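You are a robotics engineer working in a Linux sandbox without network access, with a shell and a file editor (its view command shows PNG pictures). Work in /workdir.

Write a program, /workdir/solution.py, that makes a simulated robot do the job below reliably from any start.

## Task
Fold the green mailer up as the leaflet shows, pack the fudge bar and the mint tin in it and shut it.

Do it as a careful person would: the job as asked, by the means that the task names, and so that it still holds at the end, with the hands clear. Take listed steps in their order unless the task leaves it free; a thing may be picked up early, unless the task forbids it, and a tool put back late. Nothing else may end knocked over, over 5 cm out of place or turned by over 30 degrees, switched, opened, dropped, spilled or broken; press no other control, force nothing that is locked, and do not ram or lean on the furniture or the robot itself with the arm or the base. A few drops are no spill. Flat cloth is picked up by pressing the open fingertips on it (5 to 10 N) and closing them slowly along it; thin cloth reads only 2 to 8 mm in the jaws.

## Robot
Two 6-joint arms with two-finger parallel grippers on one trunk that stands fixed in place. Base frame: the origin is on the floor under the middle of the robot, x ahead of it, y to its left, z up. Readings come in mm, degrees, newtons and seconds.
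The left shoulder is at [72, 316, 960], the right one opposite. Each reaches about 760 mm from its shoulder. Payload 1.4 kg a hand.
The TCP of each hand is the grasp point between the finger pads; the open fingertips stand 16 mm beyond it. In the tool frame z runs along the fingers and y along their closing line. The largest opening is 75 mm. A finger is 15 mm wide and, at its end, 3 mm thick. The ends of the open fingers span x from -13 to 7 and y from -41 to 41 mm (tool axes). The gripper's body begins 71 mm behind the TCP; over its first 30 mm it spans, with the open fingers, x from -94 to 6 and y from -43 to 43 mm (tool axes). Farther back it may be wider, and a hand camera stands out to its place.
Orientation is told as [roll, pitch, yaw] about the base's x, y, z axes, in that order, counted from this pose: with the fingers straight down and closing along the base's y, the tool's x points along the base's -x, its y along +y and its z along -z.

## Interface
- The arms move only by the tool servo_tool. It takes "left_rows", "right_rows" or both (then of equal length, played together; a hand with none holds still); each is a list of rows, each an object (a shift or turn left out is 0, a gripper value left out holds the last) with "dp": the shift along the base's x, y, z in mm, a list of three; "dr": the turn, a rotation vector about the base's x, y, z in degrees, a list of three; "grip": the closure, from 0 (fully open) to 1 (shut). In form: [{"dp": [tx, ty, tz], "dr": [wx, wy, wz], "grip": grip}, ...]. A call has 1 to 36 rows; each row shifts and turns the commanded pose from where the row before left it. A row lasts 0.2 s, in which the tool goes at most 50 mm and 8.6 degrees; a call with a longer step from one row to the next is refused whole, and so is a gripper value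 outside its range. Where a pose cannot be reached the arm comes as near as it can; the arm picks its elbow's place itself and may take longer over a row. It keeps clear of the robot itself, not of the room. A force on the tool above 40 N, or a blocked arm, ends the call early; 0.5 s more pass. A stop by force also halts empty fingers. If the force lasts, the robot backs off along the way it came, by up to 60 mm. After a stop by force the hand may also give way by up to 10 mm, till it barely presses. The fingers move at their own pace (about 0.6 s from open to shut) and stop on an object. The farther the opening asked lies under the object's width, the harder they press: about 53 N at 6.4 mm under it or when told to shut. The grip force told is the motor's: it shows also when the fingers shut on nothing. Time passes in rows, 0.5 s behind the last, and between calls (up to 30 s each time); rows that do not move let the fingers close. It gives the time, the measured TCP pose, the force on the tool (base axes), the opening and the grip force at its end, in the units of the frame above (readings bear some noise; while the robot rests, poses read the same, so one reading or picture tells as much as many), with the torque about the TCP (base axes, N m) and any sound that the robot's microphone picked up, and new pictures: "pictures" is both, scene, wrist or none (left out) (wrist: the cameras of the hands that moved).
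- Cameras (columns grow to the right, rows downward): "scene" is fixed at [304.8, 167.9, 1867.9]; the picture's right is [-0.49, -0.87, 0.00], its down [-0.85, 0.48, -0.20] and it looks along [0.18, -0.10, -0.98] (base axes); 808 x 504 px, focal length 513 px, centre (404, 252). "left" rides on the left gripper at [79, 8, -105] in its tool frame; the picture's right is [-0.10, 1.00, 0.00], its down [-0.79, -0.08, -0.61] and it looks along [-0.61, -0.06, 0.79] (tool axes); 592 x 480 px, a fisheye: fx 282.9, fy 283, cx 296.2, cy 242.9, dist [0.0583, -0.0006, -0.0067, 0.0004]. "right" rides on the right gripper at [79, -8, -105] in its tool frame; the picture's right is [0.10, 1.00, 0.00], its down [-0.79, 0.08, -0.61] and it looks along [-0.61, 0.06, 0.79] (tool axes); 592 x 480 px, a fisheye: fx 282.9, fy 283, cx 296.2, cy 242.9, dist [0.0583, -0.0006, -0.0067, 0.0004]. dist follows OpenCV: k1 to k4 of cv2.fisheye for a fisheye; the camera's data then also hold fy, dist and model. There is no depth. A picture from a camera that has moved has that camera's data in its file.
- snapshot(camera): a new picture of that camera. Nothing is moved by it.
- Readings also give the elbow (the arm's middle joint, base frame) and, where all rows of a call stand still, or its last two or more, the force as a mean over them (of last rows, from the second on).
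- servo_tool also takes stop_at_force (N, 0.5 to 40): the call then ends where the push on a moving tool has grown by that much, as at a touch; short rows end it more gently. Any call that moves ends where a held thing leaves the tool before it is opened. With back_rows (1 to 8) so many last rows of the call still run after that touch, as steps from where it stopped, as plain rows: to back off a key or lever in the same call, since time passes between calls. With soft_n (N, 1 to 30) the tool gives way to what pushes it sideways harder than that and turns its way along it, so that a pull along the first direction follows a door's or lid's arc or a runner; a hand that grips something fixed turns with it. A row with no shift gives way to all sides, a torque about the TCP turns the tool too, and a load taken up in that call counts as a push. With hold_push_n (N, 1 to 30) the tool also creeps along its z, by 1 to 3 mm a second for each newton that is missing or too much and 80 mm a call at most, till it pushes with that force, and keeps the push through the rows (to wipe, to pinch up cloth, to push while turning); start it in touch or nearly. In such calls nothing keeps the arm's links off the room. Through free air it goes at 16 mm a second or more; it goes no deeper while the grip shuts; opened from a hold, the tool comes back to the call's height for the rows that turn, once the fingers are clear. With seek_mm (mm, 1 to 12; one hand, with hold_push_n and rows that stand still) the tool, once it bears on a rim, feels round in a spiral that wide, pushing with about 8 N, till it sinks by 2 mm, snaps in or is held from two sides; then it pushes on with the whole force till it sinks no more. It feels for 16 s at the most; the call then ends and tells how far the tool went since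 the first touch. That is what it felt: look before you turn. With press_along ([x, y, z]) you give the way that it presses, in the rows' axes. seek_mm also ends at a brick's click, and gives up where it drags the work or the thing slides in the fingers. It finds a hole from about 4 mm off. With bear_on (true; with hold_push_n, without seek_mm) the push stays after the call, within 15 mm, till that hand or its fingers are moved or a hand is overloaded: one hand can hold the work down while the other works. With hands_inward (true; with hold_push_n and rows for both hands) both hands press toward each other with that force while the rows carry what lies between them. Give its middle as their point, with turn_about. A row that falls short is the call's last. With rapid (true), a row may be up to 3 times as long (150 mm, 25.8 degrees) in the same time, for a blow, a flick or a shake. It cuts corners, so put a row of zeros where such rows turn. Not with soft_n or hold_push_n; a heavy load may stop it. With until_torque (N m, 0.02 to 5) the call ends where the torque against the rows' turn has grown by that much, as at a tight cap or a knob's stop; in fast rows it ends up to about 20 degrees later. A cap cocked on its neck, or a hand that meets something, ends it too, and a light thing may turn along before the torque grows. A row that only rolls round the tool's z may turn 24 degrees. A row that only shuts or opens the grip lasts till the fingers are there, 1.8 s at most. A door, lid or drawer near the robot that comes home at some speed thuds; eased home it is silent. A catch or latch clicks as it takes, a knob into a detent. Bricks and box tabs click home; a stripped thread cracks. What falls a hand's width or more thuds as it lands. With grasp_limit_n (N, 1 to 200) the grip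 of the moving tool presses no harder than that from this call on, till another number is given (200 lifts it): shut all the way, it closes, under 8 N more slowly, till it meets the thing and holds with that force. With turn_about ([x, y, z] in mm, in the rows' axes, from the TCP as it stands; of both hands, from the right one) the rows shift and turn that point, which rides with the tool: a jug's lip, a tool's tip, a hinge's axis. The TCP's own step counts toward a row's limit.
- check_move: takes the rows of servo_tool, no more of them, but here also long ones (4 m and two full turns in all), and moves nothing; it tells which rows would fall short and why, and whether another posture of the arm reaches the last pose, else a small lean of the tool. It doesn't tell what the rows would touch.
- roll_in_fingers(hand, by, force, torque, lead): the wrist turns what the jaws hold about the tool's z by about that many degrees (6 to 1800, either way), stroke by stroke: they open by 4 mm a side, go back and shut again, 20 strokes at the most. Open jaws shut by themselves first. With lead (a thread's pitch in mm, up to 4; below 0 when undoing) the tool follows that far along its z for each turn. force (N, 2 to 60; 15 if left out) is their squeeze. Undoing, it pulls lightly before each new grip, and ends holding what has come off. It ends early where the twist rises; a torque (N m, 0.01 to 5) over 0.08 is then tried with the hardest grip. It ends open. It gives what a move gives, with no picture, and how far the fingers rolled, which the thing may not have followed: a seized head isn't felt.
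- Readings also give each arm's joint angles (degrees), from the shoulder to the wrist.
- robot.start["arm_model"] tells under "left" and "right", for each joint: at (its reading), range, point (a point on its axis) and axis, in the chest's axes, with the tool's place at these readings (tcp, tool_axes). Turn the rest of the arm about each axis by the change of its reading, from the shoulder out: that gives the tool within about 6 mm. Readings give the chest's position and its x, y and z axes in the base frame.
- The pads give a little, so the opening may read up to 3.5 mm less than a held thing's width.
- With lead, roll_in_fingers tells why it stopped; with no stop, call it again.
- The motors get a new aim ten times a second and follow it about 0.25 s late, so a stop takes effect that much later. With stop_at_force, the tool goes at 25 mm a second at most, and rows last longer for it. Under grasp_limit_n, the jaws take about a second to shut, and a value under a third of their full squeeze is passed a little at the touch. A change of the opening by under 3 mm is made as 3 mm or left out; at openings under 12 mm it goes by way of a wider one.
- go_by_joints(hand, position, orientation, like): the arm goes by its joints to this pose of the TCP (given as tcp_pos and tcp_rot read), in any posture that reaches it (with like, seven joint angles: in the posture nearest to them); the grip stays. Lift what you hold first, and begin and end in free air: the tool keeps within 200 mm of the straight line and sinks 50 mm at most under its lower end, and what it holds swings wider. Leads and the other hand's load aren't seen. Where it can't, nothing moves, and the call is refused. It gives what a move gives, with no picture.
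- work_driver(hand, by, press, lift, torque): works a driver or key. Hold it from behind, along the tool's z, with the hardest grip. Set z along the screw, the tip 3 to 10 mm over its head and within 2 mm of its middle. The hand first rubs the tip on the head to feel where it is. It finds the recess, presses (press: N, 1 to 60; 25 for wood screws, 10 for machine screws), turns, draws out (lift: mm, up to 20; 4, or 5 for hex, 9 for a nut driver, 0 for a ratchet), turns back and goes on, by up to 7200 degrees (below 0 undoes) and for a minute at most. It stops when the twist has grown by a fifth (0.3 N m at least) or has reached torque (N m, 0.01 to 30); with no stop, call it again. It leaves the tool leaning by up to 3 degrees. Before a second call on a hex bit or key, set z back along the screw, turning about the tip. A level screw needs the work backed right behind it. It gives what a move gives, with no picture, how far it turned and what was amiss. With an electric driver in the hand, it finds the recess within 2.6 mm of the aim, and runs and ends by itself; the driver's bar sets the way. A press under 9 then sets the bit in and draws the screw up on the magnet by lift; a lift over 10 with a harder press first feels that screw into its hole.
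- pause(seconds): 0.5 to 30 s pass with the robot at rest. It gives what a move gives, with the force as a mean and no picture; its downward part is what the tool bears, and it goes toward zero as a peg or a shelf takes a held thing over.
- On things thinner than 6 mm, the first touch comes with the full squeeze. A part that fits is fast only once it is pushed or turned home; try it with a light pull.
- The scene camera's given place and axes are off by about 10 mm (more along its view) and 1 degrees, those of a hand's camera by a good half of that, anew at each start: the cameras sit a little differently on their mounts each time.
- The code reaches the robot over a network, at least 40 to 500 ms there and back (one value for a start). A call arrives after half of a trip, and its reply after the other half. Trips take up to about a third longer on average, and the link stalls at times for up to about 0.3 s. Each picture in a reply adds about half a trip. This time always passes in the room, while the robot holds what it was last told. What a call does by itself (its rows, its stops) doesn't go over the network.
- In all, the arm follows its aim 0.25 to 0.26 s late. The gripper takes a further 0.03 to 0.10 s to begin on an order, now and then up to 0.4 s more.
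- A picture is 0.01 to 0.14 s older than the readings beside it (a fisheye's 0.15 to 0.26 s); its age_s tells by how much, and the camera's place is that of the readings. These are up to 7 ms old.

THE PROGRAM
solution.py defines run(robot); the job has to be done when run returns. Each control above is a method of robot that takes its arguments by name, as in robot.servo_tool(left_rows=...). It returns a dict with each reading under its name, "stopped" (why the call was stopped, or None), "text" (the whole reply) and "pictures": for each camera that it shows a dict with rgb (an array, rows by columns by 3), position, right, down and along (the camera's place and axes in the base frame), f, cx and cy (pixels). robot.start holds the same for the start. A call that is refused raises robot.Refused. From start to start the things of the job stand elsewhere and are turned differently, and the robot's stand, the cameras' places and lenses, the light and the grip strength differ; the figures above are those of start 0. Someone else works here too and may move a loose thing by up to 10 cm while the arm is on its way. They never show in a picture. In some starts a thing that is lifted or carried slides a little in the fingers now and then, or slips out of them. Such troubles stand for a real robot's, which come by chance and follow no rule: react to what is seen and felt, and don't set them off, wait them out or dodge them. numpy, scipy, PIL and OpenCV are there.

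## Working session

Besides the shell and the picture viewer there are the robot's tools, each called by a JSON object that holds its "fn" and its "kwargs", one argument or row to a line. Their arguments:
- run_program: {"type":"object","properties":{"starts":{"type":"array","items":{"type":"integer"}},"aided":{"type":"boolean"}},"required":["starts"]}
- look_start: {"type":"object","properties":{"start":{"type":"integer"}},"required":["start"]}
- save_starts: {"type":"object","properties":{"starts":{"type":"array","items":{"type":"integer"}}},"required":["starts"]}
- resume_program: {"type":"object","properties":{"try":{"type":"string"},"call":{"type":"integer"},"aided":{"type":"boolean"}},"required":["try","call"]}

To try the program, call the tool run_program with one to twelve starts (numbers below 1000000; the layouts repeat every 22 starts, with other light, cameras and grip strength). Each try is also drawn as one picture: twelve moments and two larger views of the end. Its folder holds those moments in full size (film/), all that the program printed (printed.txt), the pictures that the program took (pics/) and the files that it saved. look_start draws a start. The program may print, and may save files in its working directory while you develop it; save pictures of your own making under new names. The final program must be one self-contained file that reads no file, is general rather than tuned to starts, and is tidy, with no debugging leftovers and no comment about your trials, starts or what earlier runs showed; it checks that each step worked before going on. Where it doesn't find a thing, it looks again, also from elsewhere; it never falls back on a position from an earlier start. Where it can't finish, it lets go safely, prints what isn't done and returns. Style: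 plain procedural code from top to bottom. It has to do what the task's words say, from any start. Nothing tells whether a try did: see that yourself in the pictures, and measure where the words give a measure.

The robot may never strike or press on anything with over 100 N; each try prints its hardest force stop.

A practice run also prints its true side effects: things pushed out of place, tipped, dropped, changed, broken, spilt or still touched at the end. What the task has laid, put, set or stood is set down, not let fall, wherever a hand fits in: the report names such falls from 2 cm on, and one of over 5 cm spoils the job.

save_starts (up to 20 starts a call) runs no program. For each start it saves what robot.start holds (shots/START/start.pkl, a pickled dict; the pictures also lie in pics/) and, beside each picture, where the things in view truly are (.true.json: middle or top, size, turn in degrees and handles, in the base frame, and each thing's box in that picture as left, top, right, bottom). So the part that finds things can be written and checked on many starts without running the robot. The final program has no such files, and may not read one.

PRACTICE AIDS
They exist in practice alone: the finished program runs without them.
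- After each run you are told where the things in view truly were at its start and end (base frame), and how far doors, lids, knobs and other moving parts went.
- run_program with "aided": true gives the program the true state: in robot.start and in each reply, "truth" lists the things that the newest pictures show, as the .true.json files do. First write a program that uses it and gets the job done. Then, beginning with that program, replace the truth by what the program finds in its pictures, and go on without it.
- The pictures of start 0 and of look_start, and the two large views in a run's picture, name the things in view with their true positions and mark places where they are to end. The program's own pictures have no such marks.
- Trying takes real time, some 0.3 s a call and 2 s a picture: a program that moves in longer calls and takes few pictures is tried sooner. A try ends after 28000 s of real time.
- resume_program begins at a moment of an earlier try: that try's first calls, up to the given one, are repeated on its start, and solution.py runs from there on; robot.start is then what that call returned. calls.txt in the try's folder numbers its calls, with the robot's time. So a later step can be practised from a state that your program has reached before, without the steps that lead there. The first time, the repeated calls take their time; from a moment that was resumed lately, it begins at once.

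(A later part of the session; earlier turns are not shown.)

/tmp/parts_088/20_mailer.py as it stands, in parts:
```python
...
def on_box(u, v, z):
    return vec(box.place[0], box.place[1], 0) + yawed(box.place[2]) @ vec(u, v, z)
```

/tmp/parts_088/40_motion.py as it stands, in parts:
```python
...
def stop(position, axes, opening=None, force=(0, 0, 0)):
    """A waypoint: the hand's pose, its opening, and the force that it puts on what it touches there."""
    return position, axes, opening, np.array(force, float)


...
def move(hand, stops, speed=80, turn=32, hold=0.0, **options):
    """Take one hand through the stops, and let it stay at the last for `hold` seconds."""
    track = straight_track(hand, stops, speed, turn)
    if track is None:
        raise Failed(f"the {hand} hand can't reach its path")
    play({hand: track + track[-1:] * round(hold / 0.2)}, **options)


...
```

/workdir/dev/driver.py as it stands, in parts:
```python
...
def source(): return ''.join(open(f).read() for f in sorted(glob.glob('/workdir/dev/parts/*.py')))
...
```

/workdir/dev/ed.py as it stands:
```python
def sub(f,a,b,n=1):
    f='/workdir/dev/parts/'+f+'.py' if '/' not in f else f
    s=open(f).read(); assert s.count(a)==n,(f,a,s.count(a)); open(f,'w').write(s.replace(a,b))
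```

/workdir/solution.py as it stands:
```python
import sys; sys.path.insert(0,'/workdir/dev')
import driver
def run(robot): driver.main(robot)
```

```bash
cd /workdir && python3 - <<'E'
import sys; sys.path.insert(0,'dev')
from ed import sub
sub('70_walls','at(WALL + 14, 5, 50, 0), at(WALL - 15, 4, 50, 0)], 100)','at(WALL + 14, 5, 50, 0), at(WALL - 15, 4, 50, 0)], GENTLY)')
sub('70_walls','at(length - 16, 5, 50, 0)])','at(length - 16, 5, 50, 0)], GENTLY)')
sub('70_walls','at(WALL - 15, 4, 58, 0)], 100)','at(WALL - 15, 4, 58, 0)], GENTLY)')
sub('72_ears','''    move(hand, [stop(on_box(s * (SIDE_EDGE + 14), -25, 5), low), stop(on_box(s * (SIDE_EDGE - 9), -25, 5), low)])
''','''    move(hand, [stop(on_box(s * (SIDE_EDGE + beyond), -25, 5), low) for beyond in (14, -9)], GENTLY)
''')
sub('10_head','OPEN = 75.0\n','OPEN = 75.0\nGENTLY = 35.0\n')
E
cat dev/parts/50_vision.py dev/parts/55_calib.py dev/parts/57_table.py
```

```text
# ---------------------------------------------------------------- seeing

ITEMS = {"fudge bar": vec(85, 48, 18), "mint tin": vec(76, 48, 18)}
FINGER_POINTS = np.array([[6.0, -39.0, -1.6], [6.0, 39.0, -1.6]])
TRUNK_PARTS = [np.array(np.meshgrid(*spans), float).reshape(3, -1).T for spans in (
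    ((-100, 165), (-490, 490), (60, 110)), ((-45, 45), (-45, 45), (110, 780)), ((-70, 60), (-120, 120), (760, 900)))]


def given_camera(picture):
    axes = squared_up(np.c_[picture["right"], picture["down"], picture["along"]])
    return np.array(picture["position"]) - vec(0, 0, TABLE_HEIGHT), axes


def hand_camera(hand, joints):
    arm = rig.arms[hand]
    position, axes = true_pose(arm, joints)
    return position + axes @ arm.camera[0], axes @ arm.camera[1]


def project(view, points):
    lens = view.lens
    local = (points - view.camera[0]) @ view.camera[1]
    radius = np.hypot(local[..., 0], local[..., 1]) + 1e-9
    angle = np.arctan2(radius, local[..., 2])
    if "dist" in lens:
        spread = angle * np.polyval([*lens["dist"][::-1], 1], np.minimum(angle, 1.5) ** 2)
    else:
        spread = np.tan(np.minimum(angle, 1.4))
    focal = vec(lens["f"], lens.get("fy", lens["f"]))
    return local[..., :2] * (spread / radius)[..., None] * focal + vec(lens["cx"] - 0.5, lens["cy"] - 0.5)


def sample(image, pixels, order=0):
    return map_coordinates(image, [pixels[..., 1], pixels[..., 0]], order=order, cval=0)


def closed(image, size):
    """The image with its thin dark lines filled in."""
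    disc = cv2.getStructuringElement(cv2.MORPH_ELLIPSE, (size, size))
    return cv2.morphologyEx(image.astype(np.float32), cv2.MORPH_CLOSE, disc)


def make_view(name, picture):
    """A picture with its camera's pose, a score for each colour (over 1 where it is that colour),
    and the pixels that no arm hides."""
    view = SimpleNamespace(name=name, lens={k: v for k, v in picture.items() if k != "rgb"},
                           joints={hand: joints_now(hand) for hand in HANDS})
    view.camera = rig.scene_camera if name == "scene" else hand_camera(name, view.joints[name])
    red, green, blue = cv2.split(cv2.GaussianBlur(picture["rgb"].astype(np.float32), (0, 0), 0.7))
    total = red + green + blue + 25
    warmth, redness, pinkness = (red - blue) / total, (red - green) / total, (red + blue - 2 * green) / total
    like_wood = (warmth > 0.1) & (redness > 0.02) & (redness < 0.17) & (total > 200)
    wood_warmth, wood_pinkness, wood_total = (np.median(measure[like_wood]) if like_wood.sum() > 500 else usual
                                              for measure, usual in ((warmth, 0.18), (pinkness, -0.03), (total, 450)))
    mailer, fudge = np.minimum(-pinkness / 0.11, 1.2 - redness / 0.05), (pinkness - wood_pinkness) / 0.09
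    neither = 2 - np.maximum(mailer, fudge)
    view.colour = {
        "mailer": closed(mailer, 5),
        "table": np.minimum((warmth - wood_warmth + 0.18) / 0.1, neither),
        "fudge bar": fudge,
        "mint tin": np.minimum((wood_warmth - warmth) / 0.08, np.minimum(neither, total / wood_total / 0.42)),
    }
    view.brightness = total / wood_total

    view.clear = np.zeros(total.shape, np.uint8)
    if name == "scene":
        view.clear[:] = rig.trusts_scene
        for corners in TRUNK_PARTS:
            cv2.fillConvexPoly(view.clear, cv2.convexHull(project(view, corners).astype(np.int32)), 0)
    else:
        cv2.circle(view.clear, (round(picture["cx"]), round(picture["cy"])), 305, 1, -1)
        view.clear[385:] = 0
    for hand, arm in rig.arms.items():
        balls = arm_balls(hand, view.joints[hand] + arm.offsets, width_now(hand)) + arm.shift
        distances = np.linalg.norm(balls - view.camera[0], axis=1)
        ahead = (balls - view.camera[0]) @ view.camera[1][:, 2] > 0.3 * distances
        for pixel, radius, distance, shows in zip(project(view, balls), arm.radii, distances, ahead):
            if shows and distance > 62 and not (hand == name and radius > 16):
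                size = picture["f"] * (radius + (0 if hand == name else 6)) / distance
                cv2.circle(view.clear, tuple(pixel.round().astype(int).tolist()), int(size) + 2, 0, -1)
    return view


def take_views(*names):
    return [make_view(name, rig.robot.snapshot(camera=name)["pictures"][name]) for name in names]


def mailer_faces(place, folds):
    """Each panel as (points of its rim, the rim's directions, half its thickness as a vector)."""
    return [(PANELS[name].rim @ axes.T + origin, PANELS[name].direction @ axes.T, axes[:, 2] * CARD / 2)
            for name, (axes, origin) in panel_frames(place, folds).items()]


def make_cuboid(size):
    square = np.array([[-1, -1], [1, -1], [1, 1], [-1, 1]])
    return [along_outline(np.insert(square, axis, side, axis=1) * (size - 1) / 2 + vec(0, 0, size[2] / 2), 6.0)
            for axis in range(3) for side in (-1, 1)]


TIN_TOP = [(x * a, y * b, 17.5) for x, y in ((1, 1), (-1, 1), (-1, -1), (1, -1))
           for a, b in ((37.5, 17), (35.5, 21.5), (31, 23.5))[::x * y]]
COLOURED_FACES = {"fudge bar": make_cuboid(ITEMS["fudge bar"]), "mint tin": [along_outline(np.array(TIN_TOP), 4.0)]}


def item_faces(name, place, height=0.0):
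    axes = yawed(place[2])
    return [(rim @ axes.T + vec(place[0], place[1], height), direction @ axes.T, np.zeros(3))
            for rim, direction in COLOURED_FACES[name]]


def item_points(name, place):
    return np.vstack([face[0] for face in item_faces(name, place)])


def near_rims(view, faces):
    return np.vstack([rim + half * np.sign((view.camera[0] - rim[0]) @ half) for rim, _, half in faces])


def silhouette(view, faces, shrink=1):
    mask = np.zeros([(n + shrink - 1) // shrink for n in view.clear.shape], np.uint8)
    pixels = (project(view, np.vstack([face[0] for face in faces])) * 8 / shrink).round().astype(np.int32)
    for polygon in np.split(pixels, np.cumsum([len(face[0]) for face in faces])[:-1]):
        cv2.fillPoly(mask, [polygon], 1, shift=3)
    return mask


def find_edges(view, faces, colour, reach):
    """Match the model's outline with the edge of a colour.  Gives the rim points' numbers, the pixels found,
    the outward directions there, and how many points should have shown."""
    points = near_rims(view, faces)
    pixels = project(view, points)
    along = project(view, points + np.vstack([face[1] for face in faces])) - pixels
    lengths = np.linalg.norm(along, axis=1)
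    normals = np.c_[along[:, 1], -along[:, 0]] / (lengths[:, None] + 1e-9)
    mask = silhouette(view, faces)
    sides = [sum(sample(mask, pixels + s * d * normals) for d in (3, 5)) for s in (1, -1)]
    normals *= np.where(sides[0] > sides[1], -1, 1)[:, None]
    shows = (np.abs(sides[0].astype(int) - sides[1]) == 2) & (lengths > 0.12)
    shows &= (sample(view.clear, pixels + 4 * normals) > 0) & (sample(view.clear, pixels - 4 * normals) > 0)
    numbers = np.flatnonzero(shows)

    steps = np.arange(-reach - 3, reach + 3.01, 0.5)
    probes = pixels[numbers, None] + steps[:, None] * normals[numbers, None]
    score, free = sample(view.colour[colour], probes, 1), sample(view.clear, probes) > 0
    k = np.arange(6, len(steps) - 6)
    crossing = (score[:, k] >= 1) & (score[:, k + 1] < 1) & (score[:, k - 4] > 1.1) & (score[:, k + 6] < 0.9)
    cost = np.where(crossing & free[:, k + 6], np.abs(steps[k]), np.inf)
    rows = np.flatnonzero(np.isfinite(cost.min(axis=1)))
    best = k[cost[rows].argmin(axis=1)]
    offsets = steps[best] + 0.5 * (score[rows, best] - 1) / (score[rows, best] - score[rows, best + 1])
    found = numbers[rows]
    return found, pixels[found] + offsets[:, None] * normals[found], normals[found], len(numbers)


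def edge_errors(view, faces, match):
    numbers, pixels, normals, _ = match
    return ((project(view, near_rims(view, faces)[numbers]) - pixels) * normals).sum(axis=1)


def fit_outline(views, model, guess, spread, colour, reaches, swaying=()):
    """Adjust the numbers that `model` turns into faces, and the aim of the swaying views' cameras, till the outline
    lies on the colour's edges.  Gives the numbers, and the share of the outline that was found where it should be."""
    count, cameras = len(guess), [view.camera for view in swaying]
    values = guess = np.r_[guess, np.zeros(3 * len(swaying))]
    spread = np.r_[spread, np.full(3 * len(swaying), 0.3)]
    for reach in reaches:
        faces = model(values[:count])
        matches = [find_edges(view, faces, colour, reach) for view in views]

        def misfit(trial):
            for view, (position, axes), sway in zip(swaying, cameras, trial[count:].reshape(-1, 3)):
                view.camera = position, rotation(sway) @ axes
            faces = model(trial[:count])
            return np.concatenate([edge_errors(view, faces, match) for view, match in zip(views, matches)]
                                  + [(trial - guess) / spread])

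        values = least_squares(misfit, values, loss="cauchy", f_scale=reach / 3, x_scale=spread, max_nfev=12).x
        errors = misfit(values)[:-len(values)]
    return values[:count], (np.abs(errors) < 2.5).sum() / max(20, sum(match[3] for match in matches))


def greenness(view, for_items):
    """1 where a view shows the mailer's colour, `for_items` for an item's, -1 for others, 0 where it is hidden."""
    item = (view.colour["fudge bar"] > 1) | (view.colour["mint tin"] > 1)
    green = closed(view.colour["mailer"] > 1, 7)
    return np.where(green, 1, np.where(item, for_items, -1)).astype(np.float32) * view.clear


def search_place(views, folds, centre, span, step):
    """The place within `span` (x, y, turn) of `centre` at which the most of the mailer falls on green."""
    points = np.vstack([mailer_points((0, 0, 0), folds)[::9], mailer_points((0, 0, 0), folds, "rim")[::9]])
    grid = np.mgrid[-span[0]:span[0] + 1:step, -span[1]:span[1] + 1:step, 0:1].reshape(3, -1).T + vec(*centre[:2], 0)
    maps = [cv2.GaussianBlur(greenness(view, 0), (0, 0), 3) for view in views]
    best = (-np.inf, None)
    for turn in centre[2] + np.arange(-span[2], span[2] + 1, step / 2):
        spots = grid[:, None] + points @ yawed(turn).T
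        scores = sum(sample(image, project(view, spots)).mean(axis=1) for view, image in zip(views, maps))
        if scores.max() > best[0]:
            best = scores.max(), vec(*grid[scores.argmax(), :2], wrap(turn))
    return best[1]


# ---------------------------------------------------------------- learning where the hands truly are

def fit_camera(view, faces):
    """Move a view's camera till the mailer's outline fits."""
    (position, axes), change = view.camera, np.zeros(6)
    for reach in (24, 16, 10, 6, 4, 3):
        match = find_edges(view, faces, "mailer", reach)

        def misfit(trial):
            view.camera = position + trial[:3], rotation(trial[3:]) @ axes
            return np.r_[edge_errors(view, faces, match), trial * reach * vec(1, 1, 1, 5, 5, 5) / 100]

        change = least_squares(misfit, change, loss="cauchy", f_scale=reach / 4, max_nfev=15).x
        errors = misfit(change)
    return match if (np.abs(errors[:-6]) < 2).sum() > max(60, 0.6 * match[3]) else None


def find_fingertips(views):
    """The pixels of the open fingers' ends: the tops of what is dark in all of a hand's views."""
    backdrop = np.mean([view.brightness for view in views], axis=0)
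    tips = []
    for left in (185, 320):
        window = cv2.resize(backdrop[165:265, left:left + 100], None, fx=4, fy=4, interpolation=cv2.INTER_CUBIC)
        dark = window < 0.5 * (np.percentile(window, 3) + np.percentile(window[:120], 20))
        _, labels, stats, _ = cv2.connectedComponentsWithStats(dark.astype(np.uint8))
        rows, columns = np.nonzero(labels == 1 + stats[1:, cv2.CC_STAT_AREA].argmax())
        top = rows < rows.min() + 8
        tips.append((vec(columns[top].mean(), rows[top].mean()) - 1.5) / 4 + (left, 165))
    if not 130 < np.linalg.norm(tips[0] - tips[1]) < 190:
        raise Failed("the fingertips don't show in the hand's camera")
    return np.array(tips)


def adjust_arms(views):
    """Fit the arms' joint offsets and shifts, the cameras' mounts and the flat blank's place to views of it."""
    flat = dict.fromkeys(PANELS, 0.0)
    faces = mailer_faces(box.place, flat)
    matches = []
    for view in views:
        seen_at = search_place([view], flat, box.place, (60, 60, 15), 10)
        turn = yawed(box.place[2] - seen_at[2])
        view.camera = vec(*box.place[:2], 0) + turn @ (view.camera[0] - vec(*seen_at[:2], 0)), turn @ view.camera[1]
        matches.append(fit_camera(view, faces))
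    views, matches = [v for v, m in zip(views, matches) if m], [m for m in matches if m]
    if min(sum(view.name == hand for view in views) for hand in HANDS) < 4:
        raise Failed("the hands' cameras don't see enough of the mailer")
    tips = {hand: find_fingertips([view for view in views if view.name == hand]) for hand in HANDS}
    lenses = {view.name: view.lens for view in views}
    place = box.place.copy()
    spread = np.r_[np.tile(np.repeat([0.7, 3, 12, 10, 0.7, 1.5], 3), 2), 30, 30, 5]

    def misfit(change):
        errors = [change / spread]
        for hand, own in zip(HANDS, (change[:18], change[18:36])):
            arm = rig.arms[hand]
            arm.offsets, arm.shift, arm.tip_shift = own[:6], own[6:9], own[15:]
            arm.camera = arm.mount[0] + own[9:12], arm.mount[1] @ rotation(own[12:15])
            in_tool = SimpleNamespace(lens=lenses[hand], camera=arm.camera)
            errors.append(2 * (project(in_tool, FINGER_POINTS) - tips[hand]).ravel())
        box.place = place + change[36:]
        faces = mailer_faces(box.place, flat)
        for view, match in zip(views, matches):
            view.camera = hand_camera(view.name, view.joints[view.name])
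            errors.append(0.3 * edge_errors(view, faces, match))
        return np.concatenate(errors)

    change = least_squares(misfit, np.zeros(39), x_scale=spread, max_nfev=8).x
    change = least_squares(misfit, change, x_scale=spread, loss="soft_l1", max_nfev=10).x
    if np.median(np.abs(misfit(change)[47:])) > 0.3 * 1.6:
        raise Failed("the hands' pictures don't agree with each other")
    return views


def lookout_poses(hand, count):
    """Poses, as unlike each other as can be, from which the hand's camera looks at the flat blank."""
    arm, obstacles, target = rig.arms[hand], obstacle_points(), on_box(0, 50, 0)
    options = []
    for heading in range(-75, 76, 25):
        for lean in (-15, 10, 30, 50):
            for back in (-20, 0, 20):
                axes = tool_axes(heading, SIDE[hand] * lean, back)
                sight = axes @ arm.mount[1] @ unit(vec(0, -0.25, 1))
                for distance in (260, 330, 400):
                    position = target - distance * sight - axes @ arm.mount[0]
                    joints = posture(hand, (position, axes)) if sight[2] < -0.5 and position[2] > 70 else None
                    if joints is not None and min(room_clearance(hand, joints, OPEN, obstacles) - 25,
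                                                  self_clearance(hand, joints, OPEN)) > 15:
                        options.append((joints, (position, axes)))
                        break
    chosen = []
    while options and len(chosen) < count:
        taken = [arm.aim] + [joints for joints, _ in chosen]
        novelty = [min(np.linalg.norm((joints - other) * vec(1, 1, 1, 1, 1, 0.5)) for other in taken)
                   for joints, _ in options]
        chosen.append(options.pop(int(np.argmax(novelty))))
    return [pose for _, pose in sorted(chosen, key=lambda option: option[0][5])]


def get_ready(robot):
    rig.robot, rig.reply, rig.clicks = robot, robot.start, 0
    rig.arms = {hand: load_arm(hand) for hand in HANDS}
    for hand, arm in rig.arms.items():
        (position, axes), camera = true_pose(arm, arm.zero), given_camera(robot.start["pictures"][hand])
        arm.mount = arm.camera = (camera[0] - position) @ axes, axes.T @ camera[1]
    rig.scene_camera, rig.trusts_scene = given_camera(robot.start["pictures"]["scene"]), True
    rig.items, rig.wall = {}, np.inf
    rig.fixtures = np.mgrid[620:621, -450:451:25, 20:321:25].reshape(3, -1).T.astype(float)
    box.folds = dict.fromkeys(PANELS, 0.0)
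    box.place, box.latched, box.lid_give = vec(400, 0, 0), set(), 11


def calibrate(count):
    """Find the flat blank, and use it as a target for all three cameras.  Gives the hands' views."""
    for hand in HANDS:
        rest(hand)
    first = take_views("scene", *HANDS)
    box.place = search_place(first, box.folds, vec(420, 50, 0), (220, 380, 180), 20)
    views = []
    for hand in HANDS:
        for pose in lookout_poses(hand, count):
            travel(hand, stop(*pose, OPEN), hold=0.4)
            views += take_views(hand)
        rest(hand)
    scene, = take_views("scene")
    near = cv2.dilate(silhouette(scene, mailer_faces(box.place, box.folds)), np.ones((25, 25)))
    near *= scene.clear * first[0].clear
    before, after = ((view.colour["mailer"] > 1) & (near > 0) for view in (first[0], scene))
    if (before != after).sum() > 0.04 * after.sum():
        raise Failed("the blank has been moved")
    views = adjust_arms(views)
    rig.trusts_scene = fit_camera(scene, mailer_faces(box.place, box.folds)) is not None
    rig.scene_camera = scene.camera
    return views


def map_table(views):
    """Find the table's near edge and ends, the wall beside it, and the foot of the leaflet that stands at its back."""
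    xs, ys = np.arange(120, 850, 5), np.arange(-750, 751, 5)
    grid = np.stack([*np.meshgrid(xs, ys, indexing="ij"), np.zeros((len(xs), len(ys)))], axis=-1)
    votes = np.zeros((2, len(xs), len(ys)))
    for view in views:
        pixels, sight = project(view, grid), grid - view.camera[0]
        weight = sample(view.clear, pixels) * (sight[..., 2] / np.linalg.norm(sight, axis=-1)) ** 4
        votes += weight * [sample(view.colour["table"], pixels) > 1, sample(view.colour["mailer"], pixels) < 1]
    wood = votes[0] > 0.3 * votes[1] + 1e-3
    wood = cv2.morphologyEx(wood.astype(np.uint8), cv2.MORPH_OPEN, np.ones((5, 5))) > 0
    middle = np.abs(ys) < 450
    near = np.percentile(xs[wood[:, middle].argmax(axis=0)], 35)
    strip = wood[(xs > near + 20) & (xs < near + 220)].mean(axis=0) > 0.4
    behind = xs > near + 370
    blank = np.zeros(wood.shape, np.uint8)
    for rim, _, _ in mailer_faces(box.place, box.folds):
        cv2.fillPoly(blank, [((rim[:, 1::-1] - (ys[0], xs[0])) / 5).round().astype(np.int32)], 1)
    solid = ~wood & (cv2.dilate(blank, np.ones((5, 5))) == 0)
    solid = cv2.morphologyEx(solid.astype(np.uint8), cv2.MORPH_OPEN, np.ones((5, 25))) > 0
    rows = np.flatnonzero(behind & solid[:, np.abs(ys) < 380].any(axis=1))
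    far = xs[rows[0]] if len(rows) else near + 430
    rig.table = SimpleNamespace(near=near, far=far, right=ys[strip].min(), left=ys[strip].max())
    rig.wall = rig.table.left + 10
    rig.fixtures = np.mgrid[far:far + 1, -450:451:25, 20:321:25].reshape(3, -1).T.astype(float)
```

```bash
cd /workdir && sed -i '1{/^$/d}' dev/parts/65_slide.py && python3 -c "
import sys; sys.path.insert(0,'dev'); import driver
s=driver.source(); print('\n\n\n\n' in s, len(s.split('\n')), max(map(len,s.split('\n'))))
open('solution.py','w').write(s)" && python3 dev/lint.py; python3 -c "import ast;ast.parse(open('/workdir/solution.py').read())" && OMP_NUM_THREADS=1 python3 dev/dryjob.py '5:13' 4 2>&1 | tail -3; cp solution.py /tmp/solution_089.py
```

```text
True 1859 120
unused top ['run']
attrs never read set()
1859 lines; >120: 0 max 120 triple blanks 1
4 near225 far720 -540..580 [5 starting the front wall FAIL[1793, 1220]]
```

```bash
cd /workdir && python3 - <<'E'
import glob,re
for f in sorted(glob.glob('dev/parts/*.py')):
    s=open(f).read(); t=s.strip('\n')+('\n' if '90_' in f else '\n\n\n')
    if t!=s: print('fixed',f); open(f,'w').write(t)
E
python3 -c "
import sys; sys.path.insert(0,'dev'); import driver
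s=driver.source(); print('\n\n\n\n' in s); open('solution.py','w').write(s)"; python3 dev/lint.py; OMP_NUM_THREADS=1 python3 dev/dryjob.py ':' 4 5 2>&1 | tail -3; cp solution.py /tmp/solution_089.py; grep -n "open(\|pickle\|truth\|/workdir" solution.py
```

```text
fixed dev/parts/65_slide.py
False
unused top ['run']
attrs never read set()
1858 lines; >120: 0 max 120 triple blanks 0
4 near225 far720 -540..580 0:j21/g84 1:j24/g85 2:j23/g27 2:j24/g36 2:j25/g8 5:j18/g68 6:j20/g61 7:j21/g21 8:j20/g39 9:j20/g24 10:j20/g24 11:j20/g26 12:j20/g26 13:j23/g26 14:j23/g26 15:j20/g45 16:j20/g45 17:j21/g54 18:j22/g77
5 near185 far665 -535..590 0:j23/g85 1:j23/g85 2:j24/g45 2:j23/g51 5:j19/g74 6:j20/g61 7:j21/g19 8:j19/g41 9:j20/g24 10:j20/g24 11:j20/g26 12:j20/g26 13:j23/g26 14:j23/g26 15:j20/g45 16:j20/g45 17:j21/g54 18:j22/g77
```

{"fn": "run_program", "kwargs": {
  "starts": [88,97,100,102,104,106]
}}

```text
start 88: the program ran to its end; ended at 760 s after 399 calls; force stops 0; side effects: none; picture: runs/089_start88/film.png
truly, at the start (base frame, mm): green mailer middle [486.0, 256.0, 741.0], turned -158.0 degrees; fudge bar middle [556.0, 480.0, 749.0], turned -37.0 degrees; green mailer inside top [487.0, 253.0, 743.0], turned -158.0 degrees; mint tin middle [545.0, -157.0, 749.0], turned 26.0 degrees; chocolate mousse middle [400.0, -600.0, 769.0], turned -90.0 degrees; pistachio mousse middle [400.0, -675.0, 769.0], turned -90.0 degrees; green mailer right front ear middle [347.0, 295.0, 741.0], turned to -0.0 degrees (shut 90.0, open 0.0); green mailer front wall middle [454.0, 338.0, 741.0], turned to 0.0 degrees (shut 90.0, open 0.0); raspberry mousse middle [400.0, -750.0, 769.0], turned -90.0 degrees; green mailer right inner wall middle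 [305.0, 185.0, 741.0], turned to -0.0 degrees (shut 90.0, open 0.0); green mailer right wall top middle [337.0, 198.0, 741.0], turned to -0.0 degrees (shut 90.0, open 0.0); green mailer right outer wall middle [370.0, 210.0, 741.0], turned to -0.0 degrees (shut 90.0, open 0.0)
truly, at the end (base frame, mm): green mailer right wall top middle [413.0, -91.0, 805.0], turned to 88.3 degrees (shut 90.0, open 0.0); green mailer left wall top middle [415.0, 89.0, 804.0], turned to 90.6 degrees (shut 90.0, open 0.0); green mailer right outer wall middle [413.0, -94.0, 773.0], turned to 89.6 degrees (shut 90.0, open 0.0); green mailer left outer wall middle [415.0, 93.0, 773.0], turned to 89.6 degrees (shut 90.0, open 0.0); green mailer right inner wall middle [413.0, -87.0, 774.0], turned to 91.1 degrees (shut 90.0, open 0.0); green mailer left inner wall middle [415.0, 85.0, 773.0], turned to 88.7 degrees (shut 90.0, open 0.0); green mailer right lid wing middle [414.0, -79.0, 779.0], turned to 98.5 degrees (shut 90.0, open 0.0); green mailer left lid wing middle [416.0, 78.0, 779.0], turned to 98.0 degrees (shut 90.0, open 0.0); chocolate mousse middle [400.0, -600.0, 769.0], turned -90.0 degrees; green mailer front wall middle [357.0, 0.0, 773.0], turned to 89.2 degrees (shut 90.0, open 0.0); green mailer lid middle [414.0, -1.0, 802.0], turned to 91.2 degrees (shut 90.0, open 0.0); green mailer tuck flap middle [360.0, -1.0, 772.0], turned to 88.4 degrees (shut 90.0, open 0.0); pistachio mousse middle [400.0, -675.0, 769.0], turned -90.0 degrees; green mailer back wall middle [470.0, -1.0, 773.0], turned to 91.2 degrees (shut 90.0, open 0.0)
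truly, parts that move: green mailer right front ear turns from 90 (shut) to 0 (open) degrees: -0 at the start, -9.4 to 160.2 on the way, 89.5 at the end; green mailer front wall turns from 90 (shut) to 0 (open) degrees: 0 at the start, 0 to 139.5 on the way, 89.2 at the end; green mailer right inner wall turns from 90 (shut) to 0 (open) degrees: -0 at the start, -0 to 110.2 on the way, 91.1 at the end; green mailer right wall top turns from 90 (shut) to 0 (open) degrees: -0 at the start, -0 to 92.6 on the way, 88.3 at the end; green mailer right outer wall turns from 90 (shut) to 0 (open) degrees: -0 at the start, -0.2 to 90.4 on the way, 89.6 at the end; green mailer right back ear turns from 90 (shut) to 0 (open) degrees: 0 at the start, -32.6 to 146.6 on the way, 89.5 at the end; green mailer back wall turns from 90 (shut) to 0 (open) degrees: -0 at the start, -0 to 149.5 on the way, 91.2 at the end; green mailer left front ear turns from 90 (shut) to 0 (open) degrees: -0 at the start, -9.4 to 167.4 on the way, 89.5 at the end
The mailer is folded, packed and shut.

start 97: the program ran to its end; ended at 904 s after 464 calls; force stops 0; side effects: none; picture: runs/089_start97/film.png
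truly, at the start (base frame, mm): green mailer middle [367.0, 81.0, 741.0], turned -103.0 degrees; fudge bar middle [522.0, 551.0, 749.0], turned 44.0 degrees; green mailer inside top [371.0, 80.0, 743.0], turned -103.0 degrees; mint tin middle [566.0, -137.0, 749.0], turned 36.0 degrees; chocolate mousse middle [300.0, -550.0, 769.0], turned -90.0 degrees; pistachio mousse middle [300.0, -625.0, 769.0], turned -90.0 degrees; raspberry mousse middle [300.0, -700.0, 769.0], turned -90.0 degrees; green mailer right inner wall middle [324.0, -108.0, 741.0], turned to 0.0 degrees (shut 90.0, open 0.0); red napkin middle [491.0, -650.0, 762.0], its own corners [[414.0, -672.0, 745.0], [484.0, -744.0, 741.0], [566.0, -736.0, 772.0], [409.0, -535.0, 744.0]], 18% lying open; green mailer right wall top middle [332.0, -75.0, 741.0], turned to 0.0 degrees (shut 90.0, open 0.0); green mailer left inner wall middle [410.0, 270.0, 741.0], turned to 0.0 degrees (shut 90.0, open 0.0); green mailer left front ear middle [308.0, 212.0, 741.0], turned to -0.0 degrees (shut 90.0, open 0.0); green mailer right outer wall middle [340.0, -41.0, 741.0], turned to -0.0 degrees (shut 90.0, open 0.0); lemon mousse middle [300.0, -775.0, 769.0], turned -90.0 degrees; green mailer right back ear middle [426.0, -50.0, 741.0], turned to 0.0 degrees (shut 90.0, open 0.0); green mailer left wall top middle [403.0, 237.0, 741.0], turned to 0.0 degrees (shut 90.0, open 0.0)
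truly, at the end (base frame, mm): chocolate mousse middle [300.0, -550.0, 769.0], turned -90.0 degrees; green mailer left wall top middle [404.0, 97.0, 805.0], turned to 89.3 degrees (shut 90.0, open 0.0); green mailer right wall top middle [404.0, -84.0, 805.0], turned to 88.2 degrees (shut 90.0, open 0.0); green mailer left outer wall middle [404.0, 100.0, 773.0], turned to 89.6 degrees (shut 90.0, open 0.0); green mailer left inner wall middle [404.0, 93.0, 774.0], turned to 90.1 degrees (shut 90.0, open 0.0); green mailer right outer wall middle [404.0, -87.0, 773.0], turned to 89.6 degrees (shut 90.0, open 0.0); green mailer left lid wing middle [405.0, 85.0, 779.0], turned to 98.2 degrees (shut 90.0, open 0.0); green mailer right inner wall middle [404.0, -80.0, 774.0], turned to 91.2 degrees (shut 90.0, open 0.0); green mailer right lid wing middle [405.0, -72.0, 779.0], turned to 99.1 degrees (shut 90.0, open 0.0); pistachio mousse middle [300.0, -625.0, 769.0], turned -90.0 degrees; green mailer front wall middle [347.0, 7.0, 773.0], turned to 89.2 degrees (shut 90.0, open 0.0); green mailer lid middle [404.0, 7.0, 802.0], turned to 91.2 degrees (shut 90.0, open 0.0); green mailer back wall middle [460.0, 6.0, 773.0], turned to 91.2 degrees (shut 90.0, open 0.0); raspberry mousse middle [300.0, -700.0, 769.0], turned -90.0 degrees; red napkin middle [491.0, -650.0, 762.0], its own corners [[414.0, -672.0, 745.0], [484.0, -744.0, 741.0], [566.0, -736.0, 772.0], [409.0, -535.0, 744.0]], 18% lying open
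truly, parts that move: green mailer right inner wall turns from 90 (shut) to 0 (open) degrees: 0 at the start, 0 to 110.9 on the way, 91.2 at the end; green mailer right wall top turns from 90 (shut) to 0 (open) degrees: 0 at the start, 0 to 88.8 on the way, 88.2 at the end; green mailer left inner wall turns from 90 (shut) to 0 (open) degrees: 0 at the start, -1.2 to 107 on the way, 90.1 at the end; green mailer left front ear turns from 90 (shut) to 0 (open) degrees: -0 at the start, -7.9 to 167.5 on the way, 89.5 at the end; green mailer right outer wall turns from 90 (shut) to 0 (open) degrees: -0 at the start, -0 to 90.4 on the way, 89.6 at the end; green mailer right back ear turns from 90 (shut) to 0 (open) degrees: 0 at the start, -43.6 to 158.1 on the way, 89.5 at the end; green mailer left wall top turns from 90 (shut) to 0 (open) degrees: 0 at the start, -1.4 to 90.1 on the way, 89.3 at the end; green mailer left outer wall turns from 90 (shut) to 0 (open) degrees: -0 at the start, -0 to 90.4 on the way, 89.6 at the end
The mailer is folded, packed and shut.

start 100: the program ran to its end; ended at 831 s after 403 calls; force stops 0; side effects: none; picture: runs/089_start100/film.png
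truly, at the start (base frame, mm): green mailer middle [454.0, 126.0, 741.0], turned -92.0 degrees; fudge bar middle [542.0, 503.0, 749.0], turned -158.0 degrees; green mailer inside top [458.0, 126.0, 743.0], turned -92.0 degrees; mint tin middle [392.0, -195.0, 749.0], turned -7.0 degrees; green mailer left front ear middle [371.0, 243.0, 741.0], turned to -0.0 degrees (shut 90.0, open 0.0); green mailer right front ear middle [365.0, 14.0, 741.0], turned to -0.0 degrees (shut 90.0, open 0.0); green mailer front wall middle [367.0, 129.0, 741.0], turned to 0.0 degrees (shut 90.0, open 0.0); green mailer left outer wall middle [458.0, 251.0, 741.0], turned to -0.0 degrees (shut 90.0, open 0.0); green mailer left wall top middle [459.0, 286.0, 741.0], turned to 0.0 degrees (shut 90.0, open 0.0); green mailer left inner wall middle [460.0, 320.0, 741.0], turned to 0.0 degrees (shut 90.0, open 0.0); green mailer right wall top middle [450.0, -34.0, 741.0], turned to 0.0 degrees (shut 90.0, open 0.0); green mailer right inner wall middle [449.0, -68.0, 741.0], turned to 0.0 degrees (shut 90.0, open 0.0); green mailer right outer wall middle [451.0, 1.0, 741.0], turned to -0.0 degrees (shut 90.0, open 0.0); green mailer left back ear middle [544.0, 239.0, 741.0], turned to 0.0 degrees (shut 90.0, open 0.0); green mailer back wall middle [543.0, 124.0, 741.0], turned to -0.0 degrees (shut 90.0, open 0.0); green mailer right back ear middle [538.0, 9.0, 741.0], turned to 0.0 degrees (shut 90.0, open 0.0)
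truly, at the end (base frame, mm): chocolate mousse middle [350.0, -550.0, 769.0], turned -90.0 degrees; green mailer left wall top middle [402.0, 98.0, 805.0], turned to 89.3 degrees (shut 90.0, open 0.0); green mailer right wall top middle [405.0, -83.0, 805.0], turned to 87.5 degrees (shut 90.0, open 0.0); green mailer left outer wall middle [402.0, 101.0, 773.0], turned to 89.6 degrees (shut 90.0, open 0.0); green mailer left inner wall middle [402.0, 94.0, 774.0], turned to 90.1 degrees (shut 90.0, open 0.0); green mailer left lid wing middle [403.0, 86.0, 779.0], turned to 98.5 degrees (shut 90.0, open 0.0); green mailer right outer wall middle [405.0, -86.0, 773.0], turned to 89.6 degrees (shut 90.0, open 0.0); green mailer right inner wall middle [405.0, -79.0, 774.0], turned to 91.8 degrees (shut 90.0, open 0.0); green mailer right lid wing middle [406.0, -70.0, 779.0], turned to 99.5 degrees (shut 90.0, open 0.0); pistachio mousse middle [350.0, -625.0, 769.0], turned -90.0 degrees; green mailer front wall middle [346.0, 7.0, 773.0], turned to 89.3 degrees (shut 90.0, open 0.0); green mailer lid middle [404.0, 8.0, 802.0], turned to 91.4 degrees (shut 90.0, open 0.0); green mailer tuck flap middle [349.0, 7.0, 772.0], turned to 88.2 degrees (shut 90.0, open 0.0); green mailer back wall middle [459.0, 9.0, 773.0], turned to 91.0 degrees (shut 90.0, open 0.0); raspberry mousse middle [350.0, -700.0, 769.0], turned -90.0 degrees; red napkin middle [541.0, -650.0, 762.0], its own corners [[464.0, -672.0, 745.0], [534.0, -744.0, 741.0], [616.0, -736.0, 772.0], [459.0, -535.0, 744.0]], 18% lying open
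truly, parts that move: green mailer left front ear turns from 90 (shut) to 0 (open) degrees: -0 at the start, -9.1 to 168.2 on the way, 89.5 at the end; green mailer right front ear turns from 90 (shut) to 0 (open) degrees: -0 at the start, -9.1 to 160.7 on the way, 89.5 at the end; green mailer front wall turns from 90 (shut) to 0 (open) degrees: 0 at the start, 0 to 139.3 on the way, 89.3 at the end; green mailer left outer wall turns from 90 (shut) to 0 (open) degrees: -0 at the start, -0 to 90.4 on the way, 89.6 at the end; green mailer left wall top turns from 90 (shut) to 0 (open) degrees: 0 at the start, -0.1 to 91.8 on the way, 89.3 at the end; green mailer left inner wall turns from 90 (shut) to 0 (open) degrees: 0 at the start, 0 to 111.1 on the way, 90.1 at the end; green mailer right wall top turns from 90 (shut) to 0 (open) degrees: 0 at the start, 0 to 88.2 on the way, 87.5 at the end; green mailer right inner wall turns from 90 (shut) to 0 (open) degrees: 0 at the start, 0 to 110.8 on the way, 91.8 at the end
The mailer is folded, packed and shut.

start 102: the program ran to its end; ended at 835 s after 430 calls; force stops 0; side effects: none; picture: runs/089_start102/film.png
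truly, at the start (base frame, mm): green mailer middle [328.0, -155.0, 741.0], turned -65.0 degrees; fudge bar middle [308.0, 233.0, 749.0], turned 3.0 degrees; green mailer inside top [332.0, -154.0, 743.0], turned -65.0 degrees; mint tin middle [522.0, -315.0, 749.0], turned 23.0 degrees; green mailer left inner wall middle [247.0, 21.0, 741.0], turned to 0.0 degrees (shut 90.0, open 0.0); green mailer left wall top middle [261.0, -10.0, 741.0], turned to 0.0 degrees (shut 90.0, open 0.0); green mailer left outer wall middle [276.0, -42.0, 741.0], turned to -0.0 degrees (shut 90.0, open 0.0); green mailer right front ear middle [298.0, -296.0, 741.0], turned to -0.0 degrees (shut 90.0, open 0.0); green mailer right outer wall middle [381.0, -269.0, 741.0], turned to -0.0 degrees (shut 90.0, open 0.0); green mailer front wall middle [249.0, -192.0, 741.0], turned to 0.0 degrees (shut 90.0, open 0.0); green mailer left back ear middle [359.0, -15.0, 741.0], turned to 0.0 degrees (shut 90.0, open 0.0); green mailer right wall top middle [395.0, -300.0, 741.0], turned to 0.0 degrees (shut 90.0, open 0.0); green mailer left front ear middle [201.0, -87.0, 741.0], turned to -0.0 degrees (shut 90.0, open 0.0); green mailer right inner wall middle [409.0, -332.0, 741.0], turned to 0.0 degrees (shut 90.0, open 0.0); green mailer right back ear middle [455.0, -223.0, 741.0], turned to 0.0 degrees (shut 90.0, open 0.0); green mailer back wall middle [408.0, -118.0, 741.0], turned to -0.0 degrees (shut 90.0, open 0.0)
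truly, at the end (base frame, mm): green mailer middle [398.0, 8.0, 741.0], turned -90.0 degrees; green mailer left wall top middle [398.0, 99.0, 805.0], turned to 89.5 degrees (shut 90.0, open 0.0); green mailer left outer wall middle [398.0, 102.0, 773.0], turned to 89.6 degrees (shut 90.0, open 0.0); green mailer right wall top middle [397.0, -82.0, 805.0], turned to 89.1 degrees (shut 90.0, open 0.0); green mailer left inner wall middle [398.0, 95.0, 774.0], turned to 89.8 degrees (shut 90.0, open 0.0); green mailer left lid wing middle [399.0, 87.0, 779.0], turned to 99.4 degrees (shut 90.0, open 0.0); green mailer right outer wall middle [397.0, -85.0, 773.0], turned to 89.6 degrees (shut 90.0, open 0.0); green mailer right inner wall middle [397.0, -78.0, 774.0], turned to 90.2 degrees (shut 90.0, open 0.0); green mailer right lid wing middle [398.0, -70.0, 779.0], turned to 98.6 degrees (shut 90.0, open 0.0); green mailer front wall middle [341.0, 9.0, 773.0], turned to 89.3 degrees (shut 90.0, open 0.0); green mailer lid middle [398.0, 8.0, 802.0], turned to 91.4 degrees (shut 90.0, open 0.0); green mailer tuck flap middle [344.0, 9.0, 772.0], turned to 88.2 degrees (shut 90.0, open 0.0); green mailer back wall middle [454.0, 8.0, 773.0], turned to 91.0 degrees (shut 90.0, open 0.0); chocolate mousse middle [250.0, -700.0, 769.0], turned -90.0 degrees
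truly, parts that move: green mailer left inner wall turns from 90 (shut) to 0 (open) degrees: 0 at the start, 0 to 108 on the way, 89.8 at the end; green mailer left wall top turns from 90 (shut) to 0 (open) degrees: 0 at the start, -0.1 to 89.6 on the way, 89.5 at the end; green mailer left outer wall turns from 90 (shut) to 0 (open) degrees: -0 at the start, -0 to 90.4 on the way, 89.6 at the end; green mailer right front ear turns from 90 (shut) to 0 (open) degrees: -0 at the start, -11.8 to 166.9 on the way, 89.5 at the end; green mailer right outer wall turns from 90 (shut) to 0 (open) degrees: -0 at the start, -0 to 90.4 on the way, 89.6 at the end; green mailer front wall turns from 90 (shut) to 0 (open) degrees: 0 at the start, 0 to 140.6 on the way, 89.3 at the end; green mailer left back ear turns from 90 (shut) to 0 (open) degrees: 0 at the start, -31.9 to 156.4 on the way, 89.5 at the end; green mailer right wall top turns from 90 (shut) to 0 (open) degrees: 0 at the start, 0 to 96 on the way, 89.1 at the end
While putting the mint tin aside: the mint tin is no longer where it was.
The mailer is folded, packed and shut.

start 104: the program ran to its end; ended at 782 s after 397 calls; force stops 0; side effects: none; picture: runs/089_start104/film.png
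truly, at the start (base frame, mm): green mailer middle [505.0, -84.0, 741.0], turned 6.0 degrees; fudge bar middle [380.0, 235.0, 749.0], turned -153.0 degrees; green mailer inside top [505.0, -80.0, 743.0], turned 6.0 degrees; mint tin middle [563.0, -403.0, 749.0], turned -148.0 degrees; green mailer left front ear middle [400.0, -182.0, 741.0], turned to -0.0 degrees (shut 90.0, open 0.0); green mailer left wall top middle [346.0, -101.0, 741.0], turned to -0.0 degrees (shut 90.0, open 0.0); green mailer left inner wall middle [312.0, -105.0, 741.0], turned to -0.0 degrees (shut 90.0, open 0.0); green mailer left outer wall middle [381.0, -97.0, 741.0], turned to -0.0 degrees (shut 90.0, open 0.0); green mailer left lid wing middle [382.0, 79.0, 741.0], turned to 0.0 degrees (shut 90.0, open 0.0); green mailer left back ear middle [382.0, -10.0, 741.0], turned to 0.0 degrees (shut 90.0, open 0.0); green mailer front wall middle [515.0, -171.0, 741.0], turned to 0.0 degrees (shut 90.0, open 0.0); green mailer lid middle [487.0, 90.0, 741.0], turned to -0.0 degrees (shut 90.0, open 0.0); green mailer back wall middle [496.0, 4.0, 741.0], turned to -0.0 degrees (shut 90.0, open 0.0); green mailer tuck flap middle [478.0, 172.0, 741.0], turned to -0.0 degrees (shut 90.0, open 0.0); green mailer right front ear middle [629.0, -158.0, 741.0], turned to -0.0 degrees (shut 90.0, open 0.0); green mailer right outer wall middle [630.0, -70.0, 741.0], turned to -0.0 degrees (shut 90.0, open 0.0)
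truly, at the end (base frame, mm): green mailer middle [407.0, 0.0, 741.0], turned -89.0 degrees; green mailer right wall top middle [409.0, -90.0, 805.0], turned to 88.1 degrees (shut 90.0, open 0.0); green mailer left wall top middle [405.0, 90.0, 805.0], turned to 89.5 degrees (shut 90.0, open 0.0); green mailer right outer wall middle [409.0, -93.0, 773.0], turned to 89.6 degrees (shut 90.0, open 0.0); green mailer left outer wall middle [404.0, 94.0, 773.0], turned to 89.6 degrees (shut 90.0, open 0.0); green mailer right inner wall middle [409.0, -86.0, 774.0], turned to 91.2 degrees (shut 90.0, open 0.0); green mailer left inner wall middle [405.0, 86.0, 774.0], turned to 89.8 degrees (shut 90.0, open 0.0); green mailer right lid wing middle [410.0, -78.0, 779.0], turned to 98.9 degrees (shut 90.0, open 0.0); green mailer left lid wing middle [406.0, 79.0, 779.0], turned to 98.5 degrees (shut 90.0, open 0.0); green mailer front wall middle [350.0, -1.0, 773.0], turned to 89.3 degrees (shut 90.0, open 0.0); green mailer lid middle [407.0, 0.0, 802.0], turned to 91.3 degrees (shut 90.0, open 0.0); green mailer tuck flap middle [353.0, -1.0, 772.0], turned to 88.3 degrees (shut 90.0, open 0.0); green mailer back wall middle [463.0, 1.0, 773.0], turned to 91.1 degrees (shut 90.0, open 0.0)
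truly, parts that move: green mailer left front ear turns from 90 (shut) to 0 (open) degrees: -0 at the start, -8.1 to 161.6 on the way, 89.5 at the end; green mailer left wall top turns from 90 (shut) to 0 (open) degrees: -0 at the start, -0 to 89.8 on the way, 89.5 at the end; green mailer left inner wall turns from 90 (shut) to 0 (open) degrees: -0 at the start, -0 to 107.1 on the way, 89.8 at the end; green mailer left outer wall turns from 90 (shut) to 0 (open) degrees: -0 at the start, -0 to 90.4 on the way, 89.6 at the end; green mailer left lid wing turns from 90 (shut) to 0 (open) degrees: 0 at the start, 0 to 172 on the way, 98.5 at the end; green mailer left back ear turns from 90 (shut) to 0 (open) degrees: 0 at the start, -35 to 157.7 on the way, 89.5 at the end; green mailer front wall turns from 90 (shut) to 0 (open) degrees: 0 at the start, 0 to 138.8 on the way, 89.3 at the end; green mailer lid turns from 90 (shut) to 0 (open) degrees: -0 at the start, -27.4 to 91.3 on the way, 91.3 at the end
The mailer is folded, packed and shut.

start 106: the program ran to its end; ended at 881 s after 434 calls; force stops 0; side effects: none; picture: runs/089_start106/film.png
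truly, at the start (base frame, mm): green mailer middle [416.0, 43.0, 741.0], turned -22.0 degrees; fudge bar middle [490.0, 452.0, 749.0], turned 18.0 degrees; green mailer inside top [417.0, 47.0, 743.0], turned -22.0 degrees; mint tin middle [320.0, -186.0, 749.0], turned -49.0 degrees; green mailer left lid wing middle [384.0, 245.0, 741.0], turned to 0.0 degrees (shut 90.0, open 0.0); green mailer left back ear middle [342.0, 167.0, 741.0], turned to 0.0 degrees (shut 90.0, open 0.0); chocolate mousse middle [300.0, -550.0, 769.0], turned -90.0 degrees; green mailer left wall top middle [267.0, 103.0, 741.0], turned to -0.0 degrees (shut 90.0, open 0.0); green mailer left inner wall middle [236.0, 116.0, 741.0], turned to -0.0 degrees (shut 90.0, open 0.0); green mailer left outer wall middle [300.0, 90.0, 741.0], turned to -0.0 degrees (shut 90.0, open 0.0); green mailer lid middle [481.0, 205.0, 741.0], turned to -0.0 degrees (shut 90.0, open 0.0); green mailer back wall middle [449.0, 125.0, 741.0], turned to -0.0 degrees (shut 90.0, open 0.0); pistachio mousse middle [300.0, -625.0, 769.0], turned -90.0 degrees; green mailer tuck flap middle [512.0, 282.0, 741.0], turned to -0.0 degrees (shut 90.0, open 0.0); green mailer left front ear middle [276.0, 6.0, 741.0], turned to -0.0 degrees (shut 90.0, open 0.0); green mailer right lid wing middle [579.0, 166.0, 741.0], turned to 0.0 degrees (shut 90.0, open 0.0)
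truly, at the end (base frame, mm): chocolate mousse middle [300.0, -550.0, 769.0], turned -90.0 degrees; green mailer left wall top middle [410.0, 95.0, 805.0], turned to 88.4 degrees (shut 90.0, open 0.0); green mailer right wall top middle [412.0, -86.0, 805.0], turned to 87.5 degrees (shut 90.0, open 0.0); green mailer left outer wall middle [410.0, 98.0, 773.0], turned to 89.6 degrees (shut 90.0, open 0.0); green mailer left inner wall middle [410.0, 91.0, 774.0], turned to 90.9 degrees (shut 90.0, open 0.0); green mailer left lid wing middle [411.0, 83.0, 779.0], turned to 98.6 degrees (shut 90.0, open 0.0); green mailer right outer wall middle [412.0, -89.0, 773.0], turned to 89.6 degrees (shut 90.0, open 0.0); green mailer right inner wall middle [412.0, -82.0, 774.0], turned to 91.8 degrees (shut 90.0, open 0.0); green mailer right lid wing middle [413.0, -74.0, 779.0], turned to 99.5 degrees (shut 90.0, open 0.0); pistachio mousse middle [300.0, -625.0, 769.0], turned -90.0 degrees; green mailer front wall middle [354.0, 4.0, 773.0], turned to 89.2 degrees (shut 90.0, open 0.0); green mailer tuck flap middle [357.0, 4.0, 772.0], turned to 88.4 degrees (shut 90.0, open 0.0); green mailer lid middle [411.0, 4.0, 802.0], turned to 91.2 degrees (shut 90.0, open 0.0); green mailer back wall middle [467.0, 5.0, 773.0], turned to 91.2 degrees (shut 90.0, open 0.0); raspberry mousse middle [300.0, -700.0, 769.0], turned -90.0 degrees; red napkin middle [491.0, -650.0, 762.0], its own corners [[414.0, -672.0, 745.0], [484.0, -744.0, 741.0], [566.0, -736.0, 772.0], [409.0, -535.0, 744.0]], 18% lying open
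truly, parts that move: green mailer left lid wing turns from 90 (shut) to 0 (open) degrees: 0 at the start, 0 to 172 on the way, 98.6 at the end; green mailer left back ear turns from 90 (shut) to 0 (open) degrees: 0 at the start, -33.3 to 154.8 on the way, 89.5 at the end; green mailer left wall top turns from 90 (shut) to 0 (open) degrees: -0 at the start, -0.1 to 88.8 on the way, 88.4 at the end; green mailer left inner wall turns from 90 (shut) to 0 (open) degrees: -0 at the start, -0 to 111.2 on the way, 90.9 at the end; green mailer left outer wall turns from 90 (shut) to 0 (open) degrees: -0 at the start, -0 to 90.4 on the way, 89.6 at the end; green mailer lid turns from 90 (shut) to 0 (open) degrees: -0 at the start, -31.1 to 91.2 on the way, 91.2 at the end; green mailer back wall turns from 90 (shut) to 0 (open) degrees: -0 at the start, -0 to 149.7 on the way, 91.2 at the end; green mailer tuck flap turns from 90 (shut) to 0 (open) degrees: -0 at the start, -0 to 115.5 on the way, 88.4 at the end
The mailer is folded, packed and shut.
```

```bash
cd /workdir; ls runs/089_start97 runs/089_start97/film; ls runs/089_start97/pics | grep png | tail -24; ls runs/089_start97/pics | tail -5
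```

```text
runs/089_start97:
calls.txt
film
film.png
pics
printed.txt
solution.py

runs/089_start97/film:
00_0s.png
01_51s.png
02_98s.png
03_147s.png
04_207s.png
05_296s.png
06_407s.png
07_481s.png
08_578s.png
09_679s.png
10_824s.png
11_904s.png
330_right.png
390_scene.png
391_left.png
392_right.png
394_left.png
403_scene.png
404_left.png
405_right.png
407_right.png
416_scene.png
417_left.png
418_right.png
442_scene.png
443_left.png
444_right.png
468_scene.png
469_left.png
470_right.png
485_scene.png
486_left.png
487_right.png
508_scene.png
509_left.png
510_right.png
508_scene.png
509_left.json
509_left.png
510_right.json
510_right.png
```

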